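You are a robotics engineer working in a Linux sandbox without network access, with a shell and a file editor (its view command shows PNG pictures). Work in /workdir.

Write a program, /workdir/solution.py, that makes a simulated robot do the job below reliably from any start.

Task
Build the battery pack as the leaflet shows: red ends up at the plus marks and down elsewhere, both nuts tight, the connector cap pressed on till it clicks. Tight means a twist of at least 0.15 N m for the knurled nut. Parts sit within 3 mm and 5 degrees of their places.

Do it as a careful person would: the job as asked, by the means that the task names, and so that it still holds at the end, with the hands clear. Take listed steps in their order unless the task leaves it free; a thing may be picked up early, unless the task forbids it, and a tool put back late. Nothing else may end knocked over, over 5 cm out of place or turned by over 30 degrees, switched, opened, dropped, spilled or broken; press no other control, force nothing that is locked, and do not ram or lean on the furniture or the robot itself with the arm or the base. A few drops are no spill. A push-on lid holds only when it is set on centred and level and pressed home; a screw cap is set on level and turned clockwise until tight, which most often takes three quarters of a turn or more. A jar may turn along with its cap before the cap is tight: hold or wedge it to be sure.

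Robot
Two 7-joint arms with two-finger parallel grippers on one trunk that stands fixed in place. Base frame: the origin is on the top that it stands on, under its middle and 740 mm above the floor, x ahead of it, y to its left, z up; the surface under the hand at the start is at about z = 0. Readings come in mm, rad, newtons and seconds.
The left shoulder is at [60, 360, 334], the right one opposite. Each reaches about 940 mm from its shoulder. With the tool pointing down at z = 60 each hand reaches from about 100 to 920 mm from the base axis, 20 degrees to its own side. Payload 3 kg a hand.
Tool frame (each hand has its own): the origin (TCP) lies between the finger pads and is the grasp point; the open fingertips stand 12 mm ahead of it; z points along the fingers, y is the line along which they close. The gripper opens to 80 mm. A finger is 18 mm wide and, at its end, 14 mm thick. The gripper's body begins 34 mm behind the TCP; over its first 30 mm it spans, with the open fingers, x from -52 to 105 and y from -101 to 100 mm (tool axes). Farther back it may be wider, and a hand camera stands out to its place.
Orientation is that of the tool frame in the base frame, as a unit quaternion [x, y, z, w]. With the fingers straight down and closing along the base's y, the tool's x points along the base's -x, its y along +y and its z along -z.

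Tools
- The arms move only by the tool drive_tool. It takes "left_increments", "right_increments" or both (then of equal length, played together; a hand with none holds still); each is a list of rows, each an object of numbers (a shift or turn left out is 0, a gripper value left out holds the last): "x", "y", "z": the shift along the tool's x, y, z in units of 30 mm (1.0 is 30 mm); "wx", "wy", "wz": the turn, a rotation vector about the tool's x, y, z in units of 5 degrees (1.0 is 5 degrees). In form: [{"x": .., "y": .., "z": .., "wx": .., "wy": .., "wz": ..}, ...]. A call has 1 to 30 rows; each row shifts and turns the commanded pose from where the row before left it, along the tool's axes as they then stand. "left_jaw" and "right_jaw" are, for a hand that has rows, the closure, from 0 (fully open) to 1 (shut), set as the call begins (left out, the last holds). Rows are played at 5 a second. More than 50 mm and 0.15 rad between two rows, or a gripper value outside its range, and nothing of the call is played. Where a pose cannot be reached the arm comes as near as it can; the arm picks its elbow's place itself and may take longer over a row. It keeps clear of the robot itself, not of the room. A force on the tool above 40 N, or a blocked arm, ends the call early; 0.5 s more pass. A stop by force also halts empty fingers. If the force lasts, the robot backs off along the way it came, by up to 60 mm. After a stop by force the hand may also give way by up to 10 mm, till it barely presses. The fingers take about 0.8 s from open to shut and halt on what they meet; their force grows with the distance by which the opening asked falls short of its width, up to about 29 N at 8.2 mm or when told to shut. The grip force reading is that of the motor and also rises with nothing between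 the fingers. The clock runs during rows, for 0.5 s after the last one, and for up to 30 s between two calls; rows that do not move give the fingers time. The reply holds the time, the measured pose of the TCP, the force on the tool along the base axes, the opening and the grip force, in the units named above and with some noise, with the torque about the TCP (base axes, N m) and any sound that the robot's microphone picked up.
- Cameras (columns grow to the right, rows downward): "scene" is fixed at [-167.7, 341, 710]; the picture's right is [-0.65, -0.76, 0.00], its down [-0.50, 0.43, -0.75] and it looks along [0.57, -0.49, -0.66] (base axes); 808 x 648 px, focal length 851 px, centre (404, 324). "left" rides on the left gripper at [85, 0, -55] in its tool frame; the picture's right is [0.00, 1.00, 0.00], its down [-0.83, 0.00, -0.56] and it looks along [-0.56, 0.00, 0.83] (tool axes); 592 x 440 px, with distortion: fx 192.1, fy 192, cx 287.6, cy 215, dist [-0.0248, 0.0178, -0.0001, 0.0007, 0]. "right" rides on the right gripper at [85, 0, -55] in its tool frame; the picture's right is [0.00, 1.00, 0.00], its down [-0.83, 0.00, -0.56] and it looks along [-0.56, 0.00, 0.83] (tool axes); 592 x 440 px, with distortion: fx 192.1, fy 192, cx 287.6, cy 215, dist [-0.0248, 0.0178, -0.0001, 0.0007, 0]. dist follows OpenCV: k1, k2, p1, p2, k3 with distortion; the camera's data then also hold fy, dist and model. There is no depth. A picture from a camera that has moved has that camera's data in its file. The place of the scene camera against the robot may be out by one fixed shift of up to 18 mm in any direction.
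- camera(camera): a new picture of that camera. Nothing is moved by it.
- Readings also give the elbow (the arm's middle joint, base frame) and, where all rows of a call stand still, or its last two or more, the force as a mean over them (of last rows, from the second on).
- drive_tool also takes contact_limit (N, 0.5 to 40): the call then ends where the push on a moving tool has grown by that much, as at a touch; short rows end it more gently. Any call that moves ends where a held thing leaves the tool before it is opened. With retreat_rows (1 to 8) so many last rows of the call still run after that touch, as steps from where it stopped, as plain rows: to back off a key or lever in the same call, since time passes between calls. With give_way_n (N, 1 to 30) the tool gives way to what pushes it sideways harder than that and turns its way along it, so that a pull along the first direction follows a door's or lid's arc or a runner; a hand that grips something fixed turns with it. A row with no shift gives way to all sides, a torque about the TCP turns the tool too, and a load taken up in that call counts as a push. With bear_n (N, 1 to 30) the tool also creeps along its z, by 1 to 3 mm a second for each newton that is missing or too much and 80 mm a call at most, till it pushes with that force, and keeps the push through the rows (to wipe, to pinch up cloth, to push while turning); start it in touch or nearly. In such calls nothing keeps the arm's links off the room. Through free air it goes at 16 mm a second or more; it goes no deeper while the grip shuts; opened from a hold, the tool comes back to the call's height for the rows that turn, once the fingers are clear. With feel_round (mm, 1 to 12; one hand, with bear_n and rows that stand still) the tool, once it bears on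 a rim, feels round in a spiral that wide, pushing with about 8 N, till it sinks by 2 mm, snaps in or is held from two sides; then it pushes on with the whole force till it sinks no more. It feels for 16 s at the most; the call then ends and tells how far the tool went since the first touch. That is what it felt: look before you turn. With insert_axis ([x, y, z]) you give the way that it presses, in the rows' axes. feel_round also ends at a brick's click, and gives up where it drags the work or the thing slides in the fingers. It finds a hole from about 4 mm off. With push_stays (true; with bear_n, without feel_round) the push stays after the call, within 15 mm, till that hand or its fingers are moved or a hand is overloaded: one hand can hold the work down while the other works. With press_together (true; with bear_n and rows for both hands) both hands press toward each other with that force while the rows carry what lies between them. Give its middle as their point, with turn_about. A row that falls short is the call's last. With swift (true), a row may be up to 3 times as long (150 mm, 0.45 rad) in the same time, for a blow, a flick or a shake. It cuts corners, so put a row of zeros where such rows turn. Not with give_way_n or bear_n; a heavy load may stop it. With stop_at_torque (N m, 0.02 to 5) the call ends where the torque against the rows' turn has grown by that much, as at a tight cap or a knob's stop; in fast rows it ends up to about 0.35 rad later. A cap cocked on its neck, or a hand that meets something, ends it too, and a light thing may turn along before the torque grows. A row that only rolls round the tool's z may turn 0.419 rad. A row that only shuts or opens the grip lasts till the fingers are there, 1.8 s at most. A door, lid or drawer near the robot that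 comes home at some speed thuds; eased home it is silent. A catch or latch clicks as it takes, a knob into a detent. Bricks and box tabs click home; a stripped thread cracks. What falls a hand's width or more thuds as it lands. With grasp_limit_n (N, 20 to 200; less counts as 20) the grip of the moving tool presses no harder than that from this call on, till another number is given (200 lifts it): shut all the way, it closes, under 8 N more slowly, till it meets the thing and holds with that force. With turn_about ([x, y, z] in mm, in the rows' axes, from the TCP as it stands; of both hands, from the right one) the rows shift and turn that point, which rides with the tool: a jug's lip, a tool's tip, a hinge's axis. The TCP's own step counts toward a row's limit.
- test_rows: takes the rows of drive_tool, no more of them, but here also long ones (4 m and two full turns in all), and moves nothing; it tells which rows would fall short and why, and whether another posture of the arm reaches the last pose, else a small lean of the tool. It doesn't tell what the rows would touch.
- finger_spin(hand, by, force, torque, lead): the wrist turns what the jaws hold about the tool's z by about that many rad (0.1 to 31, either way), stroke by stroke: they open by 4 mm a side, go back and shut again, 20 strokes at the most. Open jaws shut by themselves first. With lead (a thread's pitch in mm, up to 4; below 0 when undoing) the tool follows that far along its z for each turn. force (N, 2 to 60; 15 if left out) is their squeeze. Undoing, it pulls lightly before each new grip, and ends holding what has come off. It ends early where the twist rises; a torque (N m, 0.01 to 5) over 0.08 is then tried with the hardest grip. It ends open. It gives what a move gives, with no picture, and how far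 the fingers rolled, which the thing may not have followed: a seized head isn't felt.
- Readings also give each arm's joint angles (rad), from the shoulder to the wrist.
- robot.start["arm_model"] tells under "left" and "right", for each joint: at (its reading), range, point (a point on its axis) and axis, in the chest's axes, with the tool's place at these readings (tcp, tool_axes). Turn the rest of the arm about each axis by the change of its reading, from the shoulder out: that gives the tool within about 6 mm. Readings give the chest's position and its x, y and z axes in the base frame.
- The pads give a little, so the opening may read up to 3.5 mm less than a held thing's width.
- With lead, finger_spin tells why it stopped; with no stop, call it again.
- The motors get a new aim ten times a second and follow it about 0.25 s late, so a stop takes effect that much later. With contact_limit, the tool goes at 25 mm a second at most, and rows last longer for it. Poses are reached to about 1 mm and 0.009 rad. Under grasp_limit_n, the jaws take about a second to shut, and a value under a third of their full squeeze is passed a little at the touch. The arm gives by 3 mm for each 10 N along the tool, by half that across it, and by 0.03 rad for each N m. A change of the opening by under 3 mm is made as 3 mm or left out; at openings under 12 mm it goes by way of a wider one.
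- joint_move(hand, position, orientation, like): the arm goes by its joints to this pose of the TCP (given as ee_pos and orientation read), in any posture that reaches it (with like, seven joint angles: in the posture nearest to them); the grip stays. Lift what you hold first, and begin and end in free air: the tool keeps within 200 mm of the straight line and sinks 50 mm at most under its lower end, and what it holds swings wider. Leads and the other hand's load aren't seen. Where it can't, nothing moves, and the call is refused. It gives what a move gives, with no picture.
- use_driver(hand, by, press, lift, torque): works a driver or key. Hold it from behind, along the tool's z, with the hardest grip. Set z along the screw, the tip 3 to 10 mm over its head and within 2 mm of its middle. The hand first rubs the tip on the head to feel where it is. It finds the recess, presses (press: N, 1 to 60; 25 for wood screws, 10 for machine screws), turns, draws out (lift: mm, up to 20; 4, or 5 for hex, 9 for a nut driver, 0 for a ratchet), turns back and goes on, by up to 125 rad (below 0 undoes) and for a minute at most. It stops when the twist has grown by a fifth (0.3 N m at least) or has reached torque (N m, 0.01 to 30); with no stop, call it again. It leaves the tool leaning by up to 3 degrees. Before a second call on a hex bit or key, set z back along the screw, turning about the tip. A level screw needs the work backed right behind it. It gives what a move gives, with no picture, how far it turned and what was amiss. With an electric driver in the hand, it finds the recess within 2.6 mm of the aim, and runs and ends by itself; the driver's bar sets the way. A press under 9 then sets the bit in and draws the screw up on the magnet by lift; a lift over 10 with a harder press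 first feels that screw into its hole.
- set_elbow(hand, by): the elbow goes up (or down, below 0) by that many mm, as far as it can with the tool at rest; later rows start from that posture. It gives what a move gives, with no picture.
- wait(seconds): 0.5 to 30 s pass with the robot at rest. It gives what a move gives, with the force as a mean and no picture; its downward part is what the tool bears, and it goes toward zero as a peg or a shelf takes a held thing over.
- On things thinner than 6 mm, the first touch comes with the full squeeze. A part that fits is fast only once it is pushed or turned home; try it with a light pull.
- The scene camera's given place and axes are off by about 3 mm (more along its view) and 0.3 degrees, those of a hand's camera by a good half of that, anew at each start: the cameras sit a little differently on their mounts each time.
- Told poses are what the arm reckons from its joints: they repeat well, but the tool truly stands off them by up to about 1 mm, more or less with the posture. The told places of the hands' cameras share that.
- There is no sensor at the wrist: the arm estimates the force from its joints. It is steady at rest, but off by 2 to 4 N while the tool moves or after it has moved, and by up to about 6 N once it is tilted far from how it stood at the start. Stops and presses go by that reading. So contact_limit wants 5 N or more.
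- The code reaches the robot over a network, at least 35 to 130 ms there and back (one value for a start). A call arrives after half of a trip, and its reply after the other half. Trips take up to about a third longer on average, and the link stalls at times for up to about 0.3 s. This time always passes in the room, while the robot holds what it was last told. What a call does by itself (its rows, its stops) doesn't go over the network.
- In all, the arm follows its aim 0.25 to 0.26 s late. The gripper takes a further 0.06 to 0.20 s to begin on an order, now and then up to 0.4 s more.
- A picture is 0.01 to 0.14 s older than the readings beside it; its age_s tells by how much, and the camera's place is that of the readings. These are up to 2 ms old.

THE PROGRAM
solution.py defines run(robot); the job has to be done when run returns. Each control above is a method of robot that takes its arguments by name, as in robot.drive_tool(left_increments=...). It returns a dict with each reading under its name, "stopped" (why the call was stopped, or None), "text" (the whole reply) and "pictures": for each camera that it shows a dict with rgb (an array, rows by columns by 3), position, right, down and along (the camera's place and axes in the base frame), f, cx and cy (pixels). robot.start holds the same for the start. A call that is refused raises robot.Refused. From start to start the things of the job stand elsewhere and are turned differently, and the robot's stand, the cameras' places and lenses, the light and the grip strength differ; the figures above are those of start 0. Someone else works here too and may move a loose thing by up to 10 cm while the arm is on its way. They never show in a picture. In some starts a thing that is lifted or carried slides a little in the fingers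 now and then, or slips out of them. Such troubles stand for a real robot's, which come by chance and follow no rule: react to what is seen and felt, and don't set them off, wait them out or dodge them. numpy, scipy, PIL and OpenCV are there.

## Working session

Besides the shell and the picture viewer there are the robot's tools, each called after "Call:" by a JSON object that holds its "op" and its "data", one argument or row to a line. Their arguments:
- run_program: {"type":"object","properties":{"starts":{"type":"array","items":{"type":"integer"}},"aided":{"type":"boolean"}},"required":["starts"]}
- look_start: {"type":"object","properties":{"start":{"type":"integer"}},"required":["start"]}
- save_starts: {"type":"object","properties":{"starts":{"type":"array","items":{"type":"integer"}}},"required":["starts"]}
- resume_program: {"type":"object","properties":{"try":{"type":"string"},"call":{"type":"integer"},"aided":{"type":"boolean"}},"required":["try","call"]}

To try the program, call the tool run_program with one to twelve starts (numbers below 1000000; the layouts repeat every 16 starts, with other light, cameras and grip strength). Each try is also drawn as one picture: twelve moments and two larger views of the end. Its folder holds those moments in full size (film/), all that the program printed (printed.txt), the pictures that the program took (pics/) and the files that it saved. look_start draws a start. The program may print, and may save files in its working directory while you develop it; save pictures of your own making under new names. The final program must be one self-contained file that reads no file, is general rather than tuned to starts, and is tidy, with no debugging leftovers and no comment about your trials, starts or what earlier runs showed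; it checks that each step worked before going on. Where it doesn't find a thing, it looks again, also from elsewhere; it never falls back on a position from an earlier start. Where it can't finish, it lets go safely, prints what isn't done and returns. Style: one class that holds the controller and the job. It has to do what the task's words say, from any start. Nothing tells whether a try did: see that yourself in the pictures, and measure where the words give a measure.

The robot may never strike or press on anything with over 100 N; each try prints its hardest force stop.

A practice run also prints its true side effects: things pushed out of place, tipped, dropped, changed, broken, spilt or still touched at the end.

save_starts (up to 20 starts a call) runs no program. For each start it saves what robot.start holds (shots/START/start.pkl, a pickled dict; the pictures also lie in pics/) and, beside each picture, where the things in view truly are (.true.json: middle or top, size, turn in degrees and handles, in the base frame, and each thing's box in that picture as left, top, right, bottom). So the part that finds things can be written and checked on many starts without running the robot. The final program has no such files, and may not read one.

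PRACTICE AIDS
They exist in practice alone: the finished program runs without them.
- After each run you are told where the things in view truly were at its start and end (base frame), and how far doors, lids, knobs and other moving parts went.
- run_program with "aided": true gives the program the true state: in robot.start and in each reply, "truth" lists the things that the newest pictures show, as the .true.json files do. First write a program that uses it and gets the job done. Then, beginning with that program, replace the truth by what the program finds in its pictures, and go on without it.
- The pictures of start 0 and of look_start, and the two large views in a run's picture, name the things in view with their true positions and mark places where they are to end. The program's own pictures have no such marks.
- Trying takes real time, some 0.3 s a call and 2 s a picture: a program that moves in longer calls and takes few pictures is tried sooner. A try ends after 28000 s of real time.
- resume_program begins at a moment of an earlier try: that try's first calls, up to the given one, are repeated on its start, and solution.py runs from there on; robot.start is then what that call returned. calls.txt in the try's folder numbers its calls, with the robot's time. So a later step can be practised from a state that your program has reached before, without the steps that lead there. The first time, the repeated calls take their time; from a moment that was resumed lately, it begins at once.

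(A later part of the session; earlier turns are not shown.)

```bash
cd /workdir; ls; wc -l src/*; cat src/a_geometry.py src/b_vision.py
```

```text
dev
pics
runs
shots
solution.py
src
start0
v
  185 src/a_geometry.py
  220 src/b_vision.py
  308 src/c_finding.py
  348 src/d_planning.py
  366 src/e_job.py
 1427 total
"""Builds the battery pack of the leaflet from loose parts, by the two hand cameras and by touch.

Lengths are in mm and forces in N. A pose is a 4 x 4 matrix in the robot's base frame.
"""
from itertools import chain, islice, product
from types import SimpleNamespace

import cv2
import numpy as np
from scipy import ndimage
from scipy.spatial.transform import Rotation

MAT, WOOD, GREY, GREEN, RED, ORANGE, YELLOW, HIDDEN = range(8)
UP = np.array([0., 0., 1.])
DOWN = np.diag([-1., 1., -1.])
MAT_TOP = 14.
BASE_TOP = 40.5


# ---------------------------------------------------------------- poses

def turn(axes, degrees):
    """Rotation about the named axes, each as the ones before have left it."""
    return Rotation.from_euler(axes.upper(), degrees, degrees=True).as_matrix()


def pose(position=(0, 0, 0), axes=np.eye(3)):
    matrix = np.eye(4)
    matrix[:3, :3], matrix[:3, 3] = axes, position
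    return matrix


def shifted(matrix, by):
    return pose(by) @ matrix


def nudged(matrix, twist):
    """The pose shifted by twist[:3] and turned about its own origin by the rotation vector twist[3:]."""
    return pose(matrix[:3, 3] + twist[:3], Rotation.from_rotvec(twist[3:]).as_matrix() @ matrix[:3, :3])


def carry(matrix, points):
    return np.asarray(points, float) @ matrix[:3, :3].T + matrix[:3, 3]


def unit(vectors):
    return vectors / np.maximum(np.linalg.norm(vectors, axis=-1, keepdims=True), 1e-9)


def lattice(*ranges):
    return np.array(list(product(*ranges)), float)


def swing(start, end):
    """The smallest rotation that takes one direction into another."""
    return Rotation.align_vectors([end], [start])[0].as_matrix()


# ---------------------------------------------------------------- shapes

def circle(centre, radius):
    """Points and tangents along a level circle."""
    angle = np.linspace(0, 2 * np.pi, int(np.clip(2.5 * radius, 10, 24)), endpoint=False)
    outward = np.c_[np.cos(angle), np.sin(angle), 0 * angle]
    return np.c_[centre + radius * outward, np.cross(UP, outward)]


def line(start, end):
    """Points and tangents along a straight edge, short of its corners."""
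    along = np.subtract(end, start)
    count = int(np.clip(np.linalg.norm(along) / 3, 2, 14))
    share = np.linspace(.18, .82, count)[:, None]
    return np.c_[start + share * along, np.tile(unit(along), (count, 1))]


def oblong(centre, half_x, half_y):
    corners = centre + np.array([[-1, -1, 0], [1, -1, 0], [1, 1, 0], [-1, 1, 0]]) * [half_x, half_y, 0]
    return np.vstack([line(corners[i - 1], corners[i]) for i in range(4)])


def prism(middle, low, high, normals, reach, rim, colour):
    """An upright convex solid: its bounding planes, its corners and points on its skin."""
    middle = np.array([*middle, 0.])
    planes = np.vstack([np.c_[normals, reach + normals @ middle], [0, 0, 1, high], [0, 0, -1, -low]])
    corners = np.vstack([middle + rim + z * UP for z in (low, high)])
    skin = [middle + .6 * rim + z * UP for z in (low, high)]
    skin += [middle + normals * reach[:, None] + (low + share * (high - low)) * UP for share in (.3, .7)]
    return SimpleNamespace(middle=middle, low=low, high=high, planes=planes, corners=corners,
                           skin=np.vstack(skin), colour=colour, radius=None)


def block(middle, half_x, half_y, low, high, colour):
    normals = np.array([[1., 0, 0], [-1, 0, 0], [0, 1, 0], [0, -1, 0]])
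    solid = prism(middle, low, high, normals, np.array([half_x, half_x, half_y, half_y]),
                  lattice((-half_x, half_x), (-half_y, half_y), (0,)), colour)
    solid.edges = np.vstack([oblong(solid.middle + z * UP, half_x, half_y) for z in (low, high)]
                            + [line(solid.corners[i], solid.corners[i + 4]) for i in range(4)])
    return solid


def drum(middle, radius, low, high, colour):
    angle = np.radians(np.arange(0, 360, 22.5))
    normals = np.c_[np.cos(angle), np.sin(angle), 0 * angle]
    solid = prism(middle, low, high, normals, np.full(len(angle), radius), radius * normals, colour)
    solid.radius = radius
    solid.edges = np.vstack([circle(solid.middle + z * UP, radius) for z in (low, high)])
    return solid


def shape(solids, marks=()):
    """A part's model: convex solids, and marks such as the rims of holes."""
    corners = np.vstack([s.corners for s in solids])
    return SimpleNamespace(solids=solids, edges=np.vstack([s.edges for s in solids] + list(marks)), corners=corners,
                           radius=np.linalg.norm(corners, axis=1).max())


WELLS = lattice((-34.5, -11.5, 11.5, 34.5), (-11.5, 11.5))
RODS = lattice((-60, 60), (0,))
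POCKETS = lattice((-23, 23), (0,))
PLUG = np.array([88., 0.])

SHAPES = {
    'cell': shape([drum((0, 0), 9, -32.5, 22.5, GREEN), drum((0, 0), 9, 22.5, 32.5, RED)]),
    'sleeve': shape([drum((0, 0), 6.5, -14.5, 14.5, RED)]),
    'nut': shape([drum((0, 0), 9.8, -3, 7, GREY), drum((0, 0), 7.5, -7, -3, GREY)],
                 [circle(z * UP, 3) for z in (-7, 7)]),
    'cap': shape([block((0, 0), 7, 10.5, -7.5, 7.5, YELLOW)]),
    'bridge': shape([block((0, 0), 21, 21, -7.5, -3.5, ORANGE), block((0, 0), 6.5, 6.5, -3.5, 7.5, ORANGE)]),
    'collar': shape([block((0, 0), 70, 26, -10, -2, GREY), block((0, 0), 46.5, 23.2, -2, 9.2, GREY)]
                    + [drum(rod, 8, -2, 10, GREY) for rod in RODS],
                    [circle((*rod, 10), 2.8) for rod in RODS] + [oblong((*p, 9.2), 22, 21.8) for p in POCKETS]),
    'cover': shape([block((0, 0), 70, 26, -3, 3, GREY)],
                   [circle((*rod, 3), 2.8) for rod in RODS] + [oblong((*p, 3), 9, 9) for p in POCKETS]),
    'base': shape([block((0, 0), 70, 26, -26, 0, GREY), block(PLUG, 4, 8, -10, -2.5, YELLOW),
                   block((85, 0), 15, 14, -26, -16, GREY)] + [drum(rod, 2.5, 0, 63.5, GREY) for rod in RODS],
                  [circle((*well, 0), 9.45) for well in WELLS]),
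    'mat': shape([block((0, 0), 278, 128, -MAT_TOP, 0, MAT)]),
    'leaflet': shape([block((0, 154), 210, 149, -2, 0, GREY)]),
}


def crossing(planes, start, direction):
    """Where the rays start + t * direction enter and leave a convex solid."""
    rate = direction @ planes[:, :3].T
    rate = np.where(np.abs(rate) < 1e-9, 1e-9, rate)
    t = (planes[:, 3] - start @ planes[:, :3].T) / rate
    return np.where(rate < 0, t, -np.inf).max(-1), np.where(rate > 0, t, np.inf).min(-1)


def in_sight(eye, points, things):
    """Which of the points none of the things hides from the eye."""
    free = np.ones(len(points), bool)
    for thing in things:
        back = np.linalg.inv(thing.pose)
        start = carry(back, eye)
        rays = carry(back, points) - start
        if not (np.linalg.norm(np.cross(unit(rays), start), axis=1) < SHAPES[thing.kind].radius).any():
            continue
        for solid in SHAPES[thing.kind].solids:
            enter, leave = crossing(solid.planes - [0, 0, 0, .3], start, rays)
            free &= (enter > leave) | (enter > 1) | (leave < 0)
    return free


def thing_at(kind, matrix):
    return SimpleNamespace(kind=kind, pose=matrix, resting=True, views=[], checked=False, moves=0)


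# ---------------------------------------------------------------- the hand

def finger_points(width, side):
    rows = []
    for z in (12, 6, 0, -6, -14, -22, -30):
        half, inner, outer = (np.interp(z, (-22, -6), ends) for ends in ((10.5, 9), (6, 0), (26, 14)))
        rows.append(lattice(np.linspace(-half, half, 4), side * (width / 2 + np.linspace(inner, outer, 3)), (z,)))
    return np.vstack(rows)


HAND_POINTS = np.vstack(
    [lattice((-20, -7, 7, 20), np.linspace(-100, 100, 17), (-34,)),
     lattice((-22, 22), np.linspace(-100, 100, 17), (-50, -70, -90)),
     lattice((-52, -41, -30), (-16, -5, 5, 16), (-38, -52, -65, -78))]
    + [lattice((x,), (-12, 0, 12), (z,)) for x, z in
       ((97, -45), (103, -54), (108, -63), (97, -72), (86, -80), (85, -53), (73, -62), (58, -71), (43, -80))]
    + [circle(z * UP, radius)[:, :3] for z, radius in ((-70, 35), (-107, 44), (-130, 48), (-155, 55), (-190, 55))])


# ---------------------------------------------------------------- pictures

# Typical colours, as the logarithms of red and of blue over green.
HUES = np.array([(MAT, -.17, .07), (WOOD, .21, -.31), (WOOD, .28, -.42), (GREY, .04, -.05), (GREY, .07, -.12),
                 (GREEN, -.27, -.32), (RED, .48, -.06), (RED, 1., -.2), (RED, 1.3, -.5), (ORANGE, .5, -.42),
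                 (ORANGE, .75, -.75), (YELLOW, .18, -.66), (YELLOW, .28, -1.), (GREEN, -.4, -.6)])
# The classes that a colour is seen in, with what its blurred rim turns into.
SHADES = {GREY: (GREY,), GREEN: (GREEN, YELLOW), RED: (RED, ORANGE), ORANGE: (ORANGE, RED), YELLOW: (YELLOW,)}


def colours_of(image):
    """The colour class of each pixel, with the white balance taken from the mat and the table."""
    smooth = np.log(cv2.GaussianBlur(image, (0, 0), .8) + 4)
    chroma = smooth[..., [0, 2]] - smooth[..., 1:2]

    def nearest(values):
        return (values @ HUES[:, 1:].T - (HUES[:, 1:] ** 2).sum(1) / 2).argmax(-1)

    sample = chroma[:260:6, ::6].reshape(-1, 2)
    cast = np.zeros(2)
    for _ in range(4):
        index = nearest(sample - cast)
        floor = index < 3
        if floor.sum() > 200:
            cast = np.median(sample[floor] - HUES[np.minimum(index[floor], 1), 1:], axis=0)
    colours = HUES[nearest(chroma - cast), 0].astype(np.uint8)
    near_mat, near_wood = (ndimage.maximum_filter(colours == floor, 5) for floor in (MAT, WOOD))
    colours[(colours == GREY) & near_mat & near_wood] = MAT  # the two blur into grey at the mat's edge
    return colours


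def project(view, points):
    local = (points - view.pose[:3, 3]) @ view.pose[:3, :3]
    depth = np.maximum(local[..., 2], 1e-3)
    x, y = np.clip(local[..., 0] / depth, -4, 4), np.clip(local[..., 1] / depth, -4, 4)
    k1, k2, p1, p2, k3 = view.dist
    r = x * x + y * y
    gain = 1 + r * (k1 + r * (k2 + r * k3))
    bent = np.stack([x * gain + 2 * p1 * x * y + p2 * (r + 2 * x * x),
                     y * gain + p1 * (r + 2 * y * y) + 2 * p2 * x * y], -1)
    return bent * view.focal + view.centre


def look_up(image, pixels, outside):
    column, row = np.rint(pixels).astype(int).T
    inside = (column >= 2) & (column < image.shape[1] - 2) & (row >= 2) & (row < image.shape[0] - 2)
    return np.where(inside, image[row * inside, column * inside], outside)


def paint(view, image, points, value, margin):
    """Fills the outline that the points have in the view."""
    outline = cv2.convexHull(np.rint(project(view, points)).astype(np.int32))
    cv2.fillConvexPoly(image, outline, value)
    cv2.polylines(image, [outline], True, value, margin)


def make_view(picture, hand, mount, tool, width):
    """A picture with its camera's corrected pose, and its colours with the hand itself blanked out."""
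    image = picture['rgb'].astype(np.float32)
    axes = np.c_[picture['right'], picture['down'], picture['along']]
    told = pose(picture['position'], Rotation.from_matrix(axes).as_matrix())
    view = SimpleNamespace(hand=hand, pose=told @ mount, image=cv2.GaussianBlur(image, (0, 0), .5),
                           colours=colours_of(image), gaps={}, dist=picture['dist'],
                           focal=np.array([picture['f'], picture['fy']]),
                           centre=np.array([picture['cx'], picture['cy']]) - .5)
    for side in (-1, 1):
        finger = finger_points(width, side)
        for piece in (finger[finger[:, 2] >= -6], finger[finger[:, 2] <= -6]):
            paint(view, view.colours, carry(tool, piece), HIDDEN, 5)
    view.colours[int(project(view, carry(tool, (20, 0, -34)))[1]) - 6:] = HIDDEN
    return view


# ---------------------------------------------------------------- fitting models to edges

def visible_edges(view, thing, others):
    """Points and tangents of the thing's edges and outlines that the view can see."""
    eye = view.pose[:3, 3]
    model = SHAPES[thing.kind]
    edges = [model.edges]
    for solid in model.solids:
        if solid.radius:
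            to_eye = (carry(np.linalg.inv(thing.pose), eye) - solid.middle) * [1, 1, 0]
            cosine = min(1, solid.radius / max(np.linalg.norm(to_eye), 1e-6))
            for side in (-1, 1):
                foot = solid.middle + solid.radius * turn('z', side * np.degrees(np.arccos(cosine))) @ unit(to_eye)
                edges.append(line(foot + solid.low * UP, foot + solid.high * UP))
    edges = np.vstack(edges)
    points, tangents = carry(thing.pose, edges[:, :3]), edges[:, 3:] @ thing.pose[:3, :3].T
    seen = look_up(view.colours, project(view, points), HIDDEN) != HIDDEN
    seen[seen] = in_sight(eye, points[seen], [thing, *others])
    return points[seen], tangents[seen]


def match_edges(view, points, tangents, reach):
    """Looks across each edge for the picture's own.

    Gives how many pixels away it lies, how plain it is, and how that distance answers a shift of the point.
    """
    pixels = project(view, points)
    slopes = (project(view, points[:, None] + .1 * np.eye(3)) - pixels[:, None]) / .1
    along = unit(np.einsum('ni,nij->nj', tangents, slopes))
    across = along[:, ::-1] * [1, -1]
    steps = np.arange(-reach - 1, reach + 1.01, .25)
    profile = 0
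    for aside in (-1, 0, 1):
        grid = ((pixels + aside * along)[:, None] + steps[:, None] * across[:, None]).astype(np.float32)
        profile = profile + cv2.remap(view.image, grid, None, cv2.INTER_CUBIC) / 3
    change = np.linalg.norm(profile[:, 4:] - profile[:, :-4], axis=2)
    change /= np.linalg.norm(profile, axis=2).mean(1, keepdims=True) + 60
    before, here, after, steps = change[:, :-2], change[:, 1:-1], change[:, 2:], steps[3:-3]
    peaks = here * ((here > before) & (here >= after))
    best = np.arange(len(points)), np.argmax(peaks * np.exp(-.5 * (steps / reach) ** 2), 1)
    bend = np.minimum(before[best] - 2 * here[best] + after[best], -1e-9)
    offset = steps[best[1]] + np.clip((before[best] - after[best]) / bend / 8, -.25, .25)
    return offset, np.clip(peaks[best] / .1, 0, 1), np.einsum('nij,nj->ni', slopes, across)


def edge_equations(view, thing, others, reach):
    """Points on the thing's edges with their weighted pull toward the picture's edges."""
    points, tangents = visible_edges(view, thing, others)
    if not len(points):
        return points, points, np.zeros(0)
    offset, plain, slope = match_edges(view, points, tangents, reach)
    weight = plain * np.clip(1 - (offset / reach) ** 2, 0, 1) / np.sqrt(1 + (2.5 * offset / reach) ** 2) / .5
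    return points, slope * weight[:, None], offset * weight


def outline_equations(view, thing, reach):
    """Points of the thing with their weighted pull back into the patch that has its colours."""
    model = SHAPES[thing.kind]
    if thing.kind not in view.gaps:
        foreign = ~np.isin(view.colours, [HIDDEN] + [shade for s in model.solids for shade in SHADES[s.colour]])
        gap = cv2.distanceTransform(foreign.astype(np.uint8), cv2.DIST_L2, 3)
        view.gaps[thing.kind] = np.minimum(8 * gap, 255).astype(np.uint8)
    points = carry(thing.pose, model.edges[:, :3])
    pixels = project(view, points[:, None] + .5 * np.eye(4, 3, -1))
    gap = ndimage.map_coordinates(view.gaps[thing.kind], pixels.T[::-1], float, order=1).T / 8
    weight = (gap[:, 0] > .3) / (1 + (gap[:, 0] / reach) ** 2)
    return points, (gap[:, 1:] - gap[:, :1]) / .5 * weight[:, None], -gap[:, 0] * weight


def twist_rows(points, slopes, frame):
    """How the equations answer a shift along and a turn about the axes of a frame."""
    return np.c_[slopes @ frame[:3, :3], np.cross(points - frame[:3, 3], slopes) @ frame[:3, :3]]


def spread(shift, degrees):
    return np.r_[shift, np.radians(degrees)]


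RESTING = spread((5, 5, .01), (.02, .02, 15))
TUMBLED = spread((5, 5, 5), (15, 15, 15))
COARSE = (10, 10, 8, 6, 5, 4, 3, 3)


def fit(thing, views, freedom, others=(), axes=np.eye(3), coarse=(), fine=(3, 2, 2, 1.5, 1.5)):
    """The thing moved to where it matches the views, within its freedom along and about the axes.

    The coarse steps go by its colour's outline and the fine ones by its edges; each has a reach in pixels.
    """
    thing = thing_at(thing.kind, thing.pose)
    moved = np.zeros(6)
    for index, reach in enumerate((*coarse, *fine)):
        normal, pull = np.diag(freedom ** -2.), -moved / freedom ** 2
        for view in views:
            points, slopes, offsets = (outline_equations(view, thing, reach) if index < len(coarse)
                                       else edge_equations(view, thing, others, reach))
            rows = twist_rows(points, slopes, pose(thing.pose[:3, 3], axes))
            normal, pull = normal + rows.T @ rows, pull + rows.T @ offsets
        step = np.linalg.solve(normal, pull)
        moved += step
        thing.pose = nudged(thing.pose, np.r_[axes @ step[:3], axes @ step[3:]])
    thing.edges, thing.colour = agreement(thing, views, others)
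    return thing


def agreement(thing, views, others):
    """The shares of the thing's visible edges that are found in the views, and of its skin that has its colour."""
    edges, skin = [np.zeros(3 * len(views) + 1)], [np.zeros(len(views) + 1)]
    for view in views:
        points, tangents = visible_edges(view, thing, others)
        if len(points):
            offset, plain, _ = match_edges(view, points, tangents, 1.5)
            edges.append(plain * np.exp(-(offset / .9) ** 2))
        for solid in SHAPES[thing.kind].solids:
            points = carry(thing.pose, solid.skin)
            found = look_up(view.colours, project(view, points), HIDDEN)
            seen = (found != HIDDEN) & ((found != GREY) | (solid.colour == GREY))
            if thing.kind == 'nut':  # its sides mirror the floor
                seen &= points[:, 2] > thing.pose[2, 3] + 4
            seen &= in_sight(view.pose[:3, 3], points, [thing, *others])
            skin.append(np.isin(found[seen], SHADES[solid.colour]))
    return np.hstack(edges).mean(), np.hstack(skin).mean()


def calibrate(base, views, mounts):
    """Refines the base's pose and the mounts of both cameras together, and the views with them."""
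    freedom = np.r_[spread((9, 9, .5), (.1, .1, 5)), np.tile(spread((1.5, 1.5, 2.5), (.25, .25, .25)), 2)]
    slots = {'left': slice(6, 12), 'right': slice(12, 18)}
    moved = np.zeros(18)
    for reach in (7, 7, 6, 6, 5, 5, 4, 4, 3, 3, 2, 2, 1.5, 1.5):
        normal, pull = np.diag(freedom ** -2.), -moved / freedom ** 2
        for view in views:
            points, slopes, offsets = edge_equations(view, base, (), reach)
            rows = np.zeros((len(points), 18))
            rows[:, :6] = twist_rows(points, slopes, pose(base.pose[:3, 3]))
            rows[:, slots[view.hand]] = -twist_rows(points, slopes, view.pose)
            normal, pull = normal + rows.T @ rows / 9, pull + rows.T @ offsets / 9
        step = np.linalg.solve(normal, pull)
        moved += step
        base.pose = nudged(base.pose, step[:6])
        for hand, slot in slots.items():
            change = nudged(pose(), step[slot])
            mounts[hand] = mounts[hand] @ change
            for view in views:
                if view.hand == hand:
                    view.pose = view.pose @ change
```

```bash
cd /workdir; cat src/c_finding.py
```

```text
# ---------------------------------------------------------------- finding things

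AREA = np.array([(40., -640.), (720., 560.)])
VOXEL = 3.
POSTS = ((60, 360, 96), (60, -360, 96), (0, 0, 60))  # the robot's own columns and mast: x, y and radius
KINDS = {'cell': (GREEN, 8), 'bridge': (ORANGE, 2), 'sleeve': (RED, 2), 'cap': (YELLOW, 1),
         'collar': (GREY, 1), 'cover': (GREY, 1), 'nut': (GREY, 2)}  # main colour and number
STANCES = {'cell': ((0, 0, 1), (0, 0, -1), (1, 0, 0)), 'sleeve': ((0, 0, 1), (1, 0, 0)),
           'nut': ((0, 0, 1), (0, 0, -1), (1, 0, 0)), 'cap': ((0, 0, 1), (0, 1, 0)),
           'bridge': ((0, 0, 1),), 'collar': ((0, 0, 1),), 'cover': ((0, 0, 1),)}  # own axes that can point up
ROUND = ('cell', 'sleeve', 'nut')
PLATES = ('collar', 'cover')


def ground(step):
    """Points of the table's plane over the working area, as rows (x) by columns (y)."""
    x, y = np.meshgrid(*(np.arange(*ends, step) for ends in AREA.T), indexing='ij')
    return np.stack([x, y, 0 * x], -1)


def colour_at(view, points):
    return look_up(view.colours, project(view, points), HIDDEN)


def share_of(views, height, colours):
    """For each spot of a level plane, the share of the views that see it in one of the colours."""
    spots = ground(2)
    seen = np.array([colour_at(view, spots.reshape(-1, 3) + height * UP) for view in views])
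    share = np.isin(seen, colours).sum(0) / np.maximum((seen != HIDDEN).sum(0), 1)
    return share.reshape(spots.shape[:2]).astype(np.float32)


def best_oblong(share, half, rim, yaws):
    """Where an oblong is best filled, with its rim (-x, +x, -y, +y) left empty: the score and a level pose."""
    size = int(np.hypot(*half) + max(rim)) // 2
    offsets = 2 * lattice(*[range(-size, size + 1)] * 2, (0,))
    best = (-np.inf, None)
    for yaw in yaws:
        x, y, _ = (offsets @ turn('z', yaw)).T
        inner = (np.abs(x) <= half[0]) & (np.abs(y) <= half[1])
        outer = ((x > -half[0] - rim[0]) & (x < half[0] + rim[1])
                 & (y > -half[1] - rim[2]) & (y < half[1] + rim[3]) & ~inner)
        kernel = (inner / inner.sum() - outer / outer.sum()).reshape(2 * size + 1, -1).astype(np.float32)
        _, fill, _, (column, row) = cv2.minMaxLoc(cv2.filter2D(share, -1, kernel, borderType=cv2.BORDER_CONSTANT))
        if fill > best[0]:
            best = (fill, pose((*(AREA[0] + (2 * row, 2 * column)), 0), turn('z', yaw)))
    return best


def find_base(views):
    """The pack's base, which stands in the middle of the mat with its connector toward one end."""
    share = share_of(views, MAT_TOP, [MAT])
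    yaws = range(0, 180, 6)
    for around in (np.arange(-4, 4.1, .5), ()):
        fill, middle = best_oblong(share, (275, 125), (12,) * 4, yaws)
        yaws = np.degrees(np.arctan2(middle[1, 0], middle[0, 0])) + np.array(around)
    if fill < .4:
        return None
    ends = [thing_at('base', shifted(middle, BASE_TOP * UP) @ pose(axes=turn('z', yaw))) for yaw in (0, 180)]
    plug = SHAPES['base'].solids[1].skin
    return max(ends, key=lambda base: sum((colour_at(view, carry(base.pose, plug)) == YELLOW).sum() for view in views))


def find_leaflet(views, base):
    """The leaflet, by its lower edge beyond the mat."""
    share = share_of(views, 4, [GREY, GREEN, RED, ORANGE, YELLOW])
    share[ground(2)[..., 0] < base.pose[0, 3] + 120] = 0
    fill, strip = best_oblong(share, (210, 8), (14, 14, 12, 0), np.arange(-102, -77, 1.5))
    if fill < .4:
        return None
    return fit(thing_at('leaflet', strip @ pose((0, -11, 0), turn('x', 60))), views, RESTING, fine=(4, 3, 2, 2))


def mat_under(base):
    return thing_at('mat', shifted(base.pose, (MAT_TOP - base.pose[2, 3]) * UP))


def inside(thing, points, margin):
    local = carry(np.linalg.inv(thing.pose), points)
    return np.any([(local @ s.planes[:, :3].T - s.planes[:, 3]).max(-1) < margin
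                   for s in SHAPES[thing.kind].solids], axis=0)


def floor_at(mat, points, margin=0):
    """The height of the mat or the table under the points."""
    local = np.abs(carry(np.linalg.inv(mat.pose), points)[..., :2])
    return MAT_TOP * (local < SHAPES['mat'].corners.max(0)[:2] + margin).all(-1)


def outline_of(view, things):
    """The pixels that the things cover."""
    covered = np.zeros_like(view.colours)
    for thing in things:
        for solid in SHAPES[thing.kind].solids:
            corners = carry(thing.pose, solid.corners)
            paint(view, covered, (corners[:, None] + corners).reshape(-1, 3) / 2, 1, 5)
    return covered > 0


def carve(views, mat, leaflet, known):
    """Voxels that few views see through to the floor or the leaflet, with the number of views for each colour.

    What the views show of the known things speaks neither for nor against a voxel.
    """
    spots = ground(VOXEL).reshape(-1, 3)
    spots[:, 2] = floor_at(mat, spots)
    points = (spots + (np.arange(3, 90, VOXEL)[:, None, None] * UP)).reshape(-1, 3).astype(np.float32)
    votes = np.zeros((len(points), 8), np.uint8)
    for view in views:
        colours = view.colours.copy()
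        colours[outline_of(view, [leaflet]) & (colours == GREY)] = WOOD
        colours[outline_of(view, known) & (colours > WOOD)] = HIDDEN
        votes[np.arange(len(points)), look_up(colours, project(view, points), HIDDEN)] += 1
        keep = votes[:, MAT] + votes[:, WOOD] <= 2
        points, votes = points[keep], votes[keep]
    keep = votes[:, GREY:HIDDEN].sum(1) >= np.maximum(2, 3 * (votes[:, MAT] + votes[:, WOOD]))
    local = carry(np.linalg.inv(leaflet.pose), points)
    keep &= (np.abs(local[:, 0]) > 218) | (local[:, 2] > 4)
    for x, y, _ in POSTS:
        keep &= np.hypot(points[:, 0] - x, points[:, 1] - y) > 125
    return points[keep].astype(float), votes[keep]


def lumps(points, density):
    """A label for each voxel by the connected lump that it is in; 0 where it has too few neighbours."""
    index = np.rint((points - points.min(0)) / VOXEL).astype(int)
    grid = np.zeros(index.max(0) + 1, np.float32)
    grid[tuple(index.T)] = 1
    return ndimage.label(ndimage.uniform_filter(grid, 3, mode='constant') > density)[0][tuple(index.T)]


def clusters(points, kind):
    """Clouds of voxels of about a part's size, the most fitting first."""
    if not len(points):
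        return []
    volume = sum(np.prod(np.ptp(s.corners, axis=0)) for s in SHAPES[kind].solids) / VOXEL ** 3
    labels = lumps(points, .45)
    clouds = []
    for label in np.flatnonzero(np.bincount(labels) > .15 * volume):
        cloud = points[labels == label]
        while label and .15 * volume < len(cloud) < 8 * volume:
            core = cloud[np.argmin(np.linalg.norm(cloud - cloud.mean(0), axis=1))]
            near = np.linalg.norm(cloud - core, axis=1) < 1.3 * SHAPES[kind].radius
            clouds.append(cloud[near])
            cloud = cloud[~near]
    return sorted((c for c in clouds if len(c) > .15 * volume), key=lambda c: abs(np.log(len(c) / volume)))


def standing(kind, up, yaw, spot):
    """The pose of a part that rests on the spot with one of its own axes up."""
    axes = turn('z', yaw) @ swing(up, UP)
    return pose(spot - UP * (SHAPES[kind].corners @ axes[2]).min(), axes)


def score(thing):
    return thing.edges * (.3 + .7 * thing.colour)


def best_views(views, point, count):
    """The views that show the point from nearest and most steeply."""
    def remoteness(view):
        ray = view.pose[:3, 3] - point
        return np.linalg.norm(ray) / max(unit(ray)[2], .01) ** 2
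    return sorted((view for view in views if colour_at(view, point) != HIDDEN), key=remoteness)[:count]


def refit(thing, views, freedom, others, reach=2):
    """The best of several fits that start around the thing's pose."""
    starts = [np.zeros(3), *(reach * sign * axis for axis in thing.pose[:3, :3].T for sign in (-1, 1))]
    fits = [fit(thing_at(thing.kind, shifted(thing.pose, start * (freedom[:3] > 1))), views, freedom, others,
                fine=(5, 4, 3, 2, 2, 1.5)) for start in starts]
    return max(fits, key=score)


def identify(kind, middle, views, mat, others):
    """The pose of a part near a point that fits the views best: a resting one unless a tumbled one is much better."""
    yaws = {'cell': range(0, 360, 45), 'nut': range(0, 360, 45), 'bridge': (0, 30, 60)}.get(kind, range(0, 180, 45))
    resting = [standing(kind, up, yaw, middle * [1, 1, 0] + level * UP)
               for level in {float(floor_at(mat, middle, margin)) for margin in (-6, 6)} for up in STANCES[kind]
               for yaw in (yaws if kind not in ROUND or not up[2] else (0,))]
    coarse = () if kind == 'nut' else COARSE
    found = []
    for freedom, merit in ((RESTING, 1), (TUMBLED, .85)):
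        poses = resting if freedom is RESTING else (
            [pose(middle, guess.pose[:3, :3]) for guess in rough[-3:]]
            + [pose(middle, rough[-1].pose[:3, :3] @ turn(axis, lean)) for axis in 'xy' for lean in (-25, 25)])
        rough = sorted((fit(thing_at(kind, p), views[:4], freedom, others, coarse=coarse, fine=(3, 2)) for p in poses),
                       key=score)
        for guess in rough[-2:]:
            part = fit(guess, views, freedom, others)
            if guess is rough[-1] and kind != 'nut':
                part = refit(part, views, freedom, others, SHAPES[kind].radius / 6)
            part.resting = freedom is RESTING
            corners = carry(part.pose, SHAPES[kind].corners)
            sunk = max(0, (floor_at(mat, corners, -3) - corners[:, 2]).max() - 1.5)
            strayed = max(0, np.linalg.norm(part.pose[:3, 3] - middle) - SHAPES[kind].radius)
            part.edges *= np.exp(-(sunk + strayed) / 4)
            found.append((merit * score(part), part))
    return max(found, key=lambda pair: pair[0])[1]


def find_plates(kinds, views, mat, others, margin):
    """The collar and the cover, among the grey oblongs of their size."""
    height = MAT_TOP + 11
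    share = share_of(views, height, [GREY])
    share[floor_at(mat, ground(2), margin) == 0] = 0
    for thing in others:
        if thing.kind == 'leaflet':
            local = carry(np.linalg.inv(thing.pose), ground(2) + height * UP)
            share[(np.abs(local[..., 0]) < 230) & (local[..., 2] < 15)] = 0
        else:
            share[inside(thing, ground(2) + height * UP, 3)] = 0
    found = []
    for _ in range(len(kinds) + 2):
        fill, spot = best_oblong(share, (70, 26), (8,) * 4, range(0, 180, 4))
        if fill < .25:
            break
        share[inside(thing_at('cover', spot), ground(2), 3)] = 0
        seen = best_views(views, spot[:3, 3] + height * UP, 5)
        for kind, raised, yaw in product(kinds, (0, 8), (-2, 0, 2)):
            start = spot @ standing(kind, UP, yaw, (floor_at(mat, spot[:3, 3]) + raised) * UP)
            for freedom, merit in ((spread((5, 5, .05), (.02, .02, 5)), 1), (spread((5, 5, 5), (5, 5, 5)), .8)):
                part = fit(thing_at(kind, start), seen, freedom, others, fine=(4, 3, 2, 2, 1.5))
                part.resting = merit == 1
                found.append((merit * score(part), part))
    parts = []
    for merit, part in sorted(found, key=lambda pair: -pair[0]):
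        if merit > .3 and all(p.kind != part.kind and not inside(p, part.pose[:3, 3], 10) for p in parts):
            parts.append(part)
    return parts


def find_parts(views, mat, leaflet, known, wanted, margin):
    """Parts other than the known things on the mat or within a margin of it, no more of a kind than are wanted."""
    points, votes = carve(views, mat, leaflet, known)
    colour = GREY + (votes[:, GREY:HIDDEN] * [1, 1.5, 1.5, 1.5, 1.5]).argmax(1)
    colour[floor_at(mat, points, margin) == 0] = HIDDEN
    parts = []
    for kind, (own_colour, _) in KINDS.items():
        others = [leaflet, *known, *parts]
        if kind == PLATES[0] and any(wanted[k] for k in PLATES):
            parts += find_plates([k for k in PLATES if wanted[k]], views, mat, others, margin)
        if kind in PLATES or not wanted[kind]:
            continue
        free = points[colour == own_colour]
        for thing in others[1:]:
            free = free[~inside(thing, free, 6)]
        found = [identify(kind, cloud.mean(0), best_views(views, cloud.mean(0), 7), mat, others)
                 for cloud in clusters(free, kind)[:wanted[kind] + 4]]
        found = sorted((p for p in found if score(p) > .25), key=score, reverse=True)
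        parts += [p for i, p in enumerate(found)
                  if not any(inside(q, p.pose[:3, 3], 3) for q in found[:i] + others)][:wanted[kind]]
    return parts


def find_clutter(views, mat, leaflet, known):
    """Points of whatever else stands on the mat and the table."""
    points, votes = carve(views, mat, leaflet, [leaflet, *known])
    points = points[votes[:, GREY:HIDDEN].sum(1) >= 4]
    for thing in known:
        points = points[~inside(thing, points, 4)]
    points = points[points[:, 2] - floor_at(mat, points, 6) > 7]
    if not len(points):
        return points
    labels = lumps(points, 0)
    return points[np.isin(labels, labels[points[:, 2] - floor_at(mat, points) < 13])]


def cap_turned_to_opening(cap, views, others):
    """The cap with its own -z on the long face that shows the opening, or on the one that it stands on.

    A closed face is evenly lit, an open one is not. None if that can't be told from the views.
    """
    spots = lattice(np.linspace(-5.5, 5.5, 7), np.linspace(-8.5, 8.5, 9), (-7.2,))
    trend = np.c_[spots[:, :2], np.ones(len(spots))]
    faces = []
    for quarter in range(4):
        turned = cap.pose @ pose(axes=turn('y', 90 * quarter))
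        points, uneven = carry(turned, spots), []
        for view in views:
            ray = view.pose[:3, 3] - turned[:3, 3]
            if (-turned[:3, 2] @ ray > .002 * ray @ ray + 20 and (colour_at(view, points) != HIDDEN).all()
                    and in_sight(view.pose[:3, 3], points, others).all()):
                light = np.log(ndimage.map_coordinates(view.image[..., 1], project(view, points).T[::-1], order=1) + 9)
                uneven.append((light - trend @ np.linalg.lstsq(trend, light)[0]).std())
        faces.append((np.mean(uneven) if uneven else None, turned))
    shown = sorted((face for face in faces if face[0] is not None), key=lambda face: face[0])
    unseen = [turned for uneven, turned in faces if uneven is None]
    if shown and shown[-1][0] > .11:
        return shown[-1][1]
    return unseen[0] if len(unseen) == 1 else None


def plus_columns(base, views):
    """Which of the four columns of wells have a red plus mark on the base's side; None if that isn't plain."""
    redness = []
    for x in np.unique(WELLS[:, 0]):
        shares = [0]
        for side, view in product((-1, 1), views):
            points = carry(base.pose, lattice(x + np.arange(-4, 5), (26 * side,), np.arange(-13, -5)))
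            ray = view.pose[:3, 3] - points.mean(0)
            if side * base.pose[:3, 1] @ unit(ray) > .35 and np.linalg.norm(ray) < 300:
                shares.append(np.isin(colour_at(view, points), SHADES[RED]).mean())
        redness.append(np.mean(shares))
    low, high = np.sort(redness)[1:3]
    return np.array(redness) >= high if high > 2 * low + .02 else None
```

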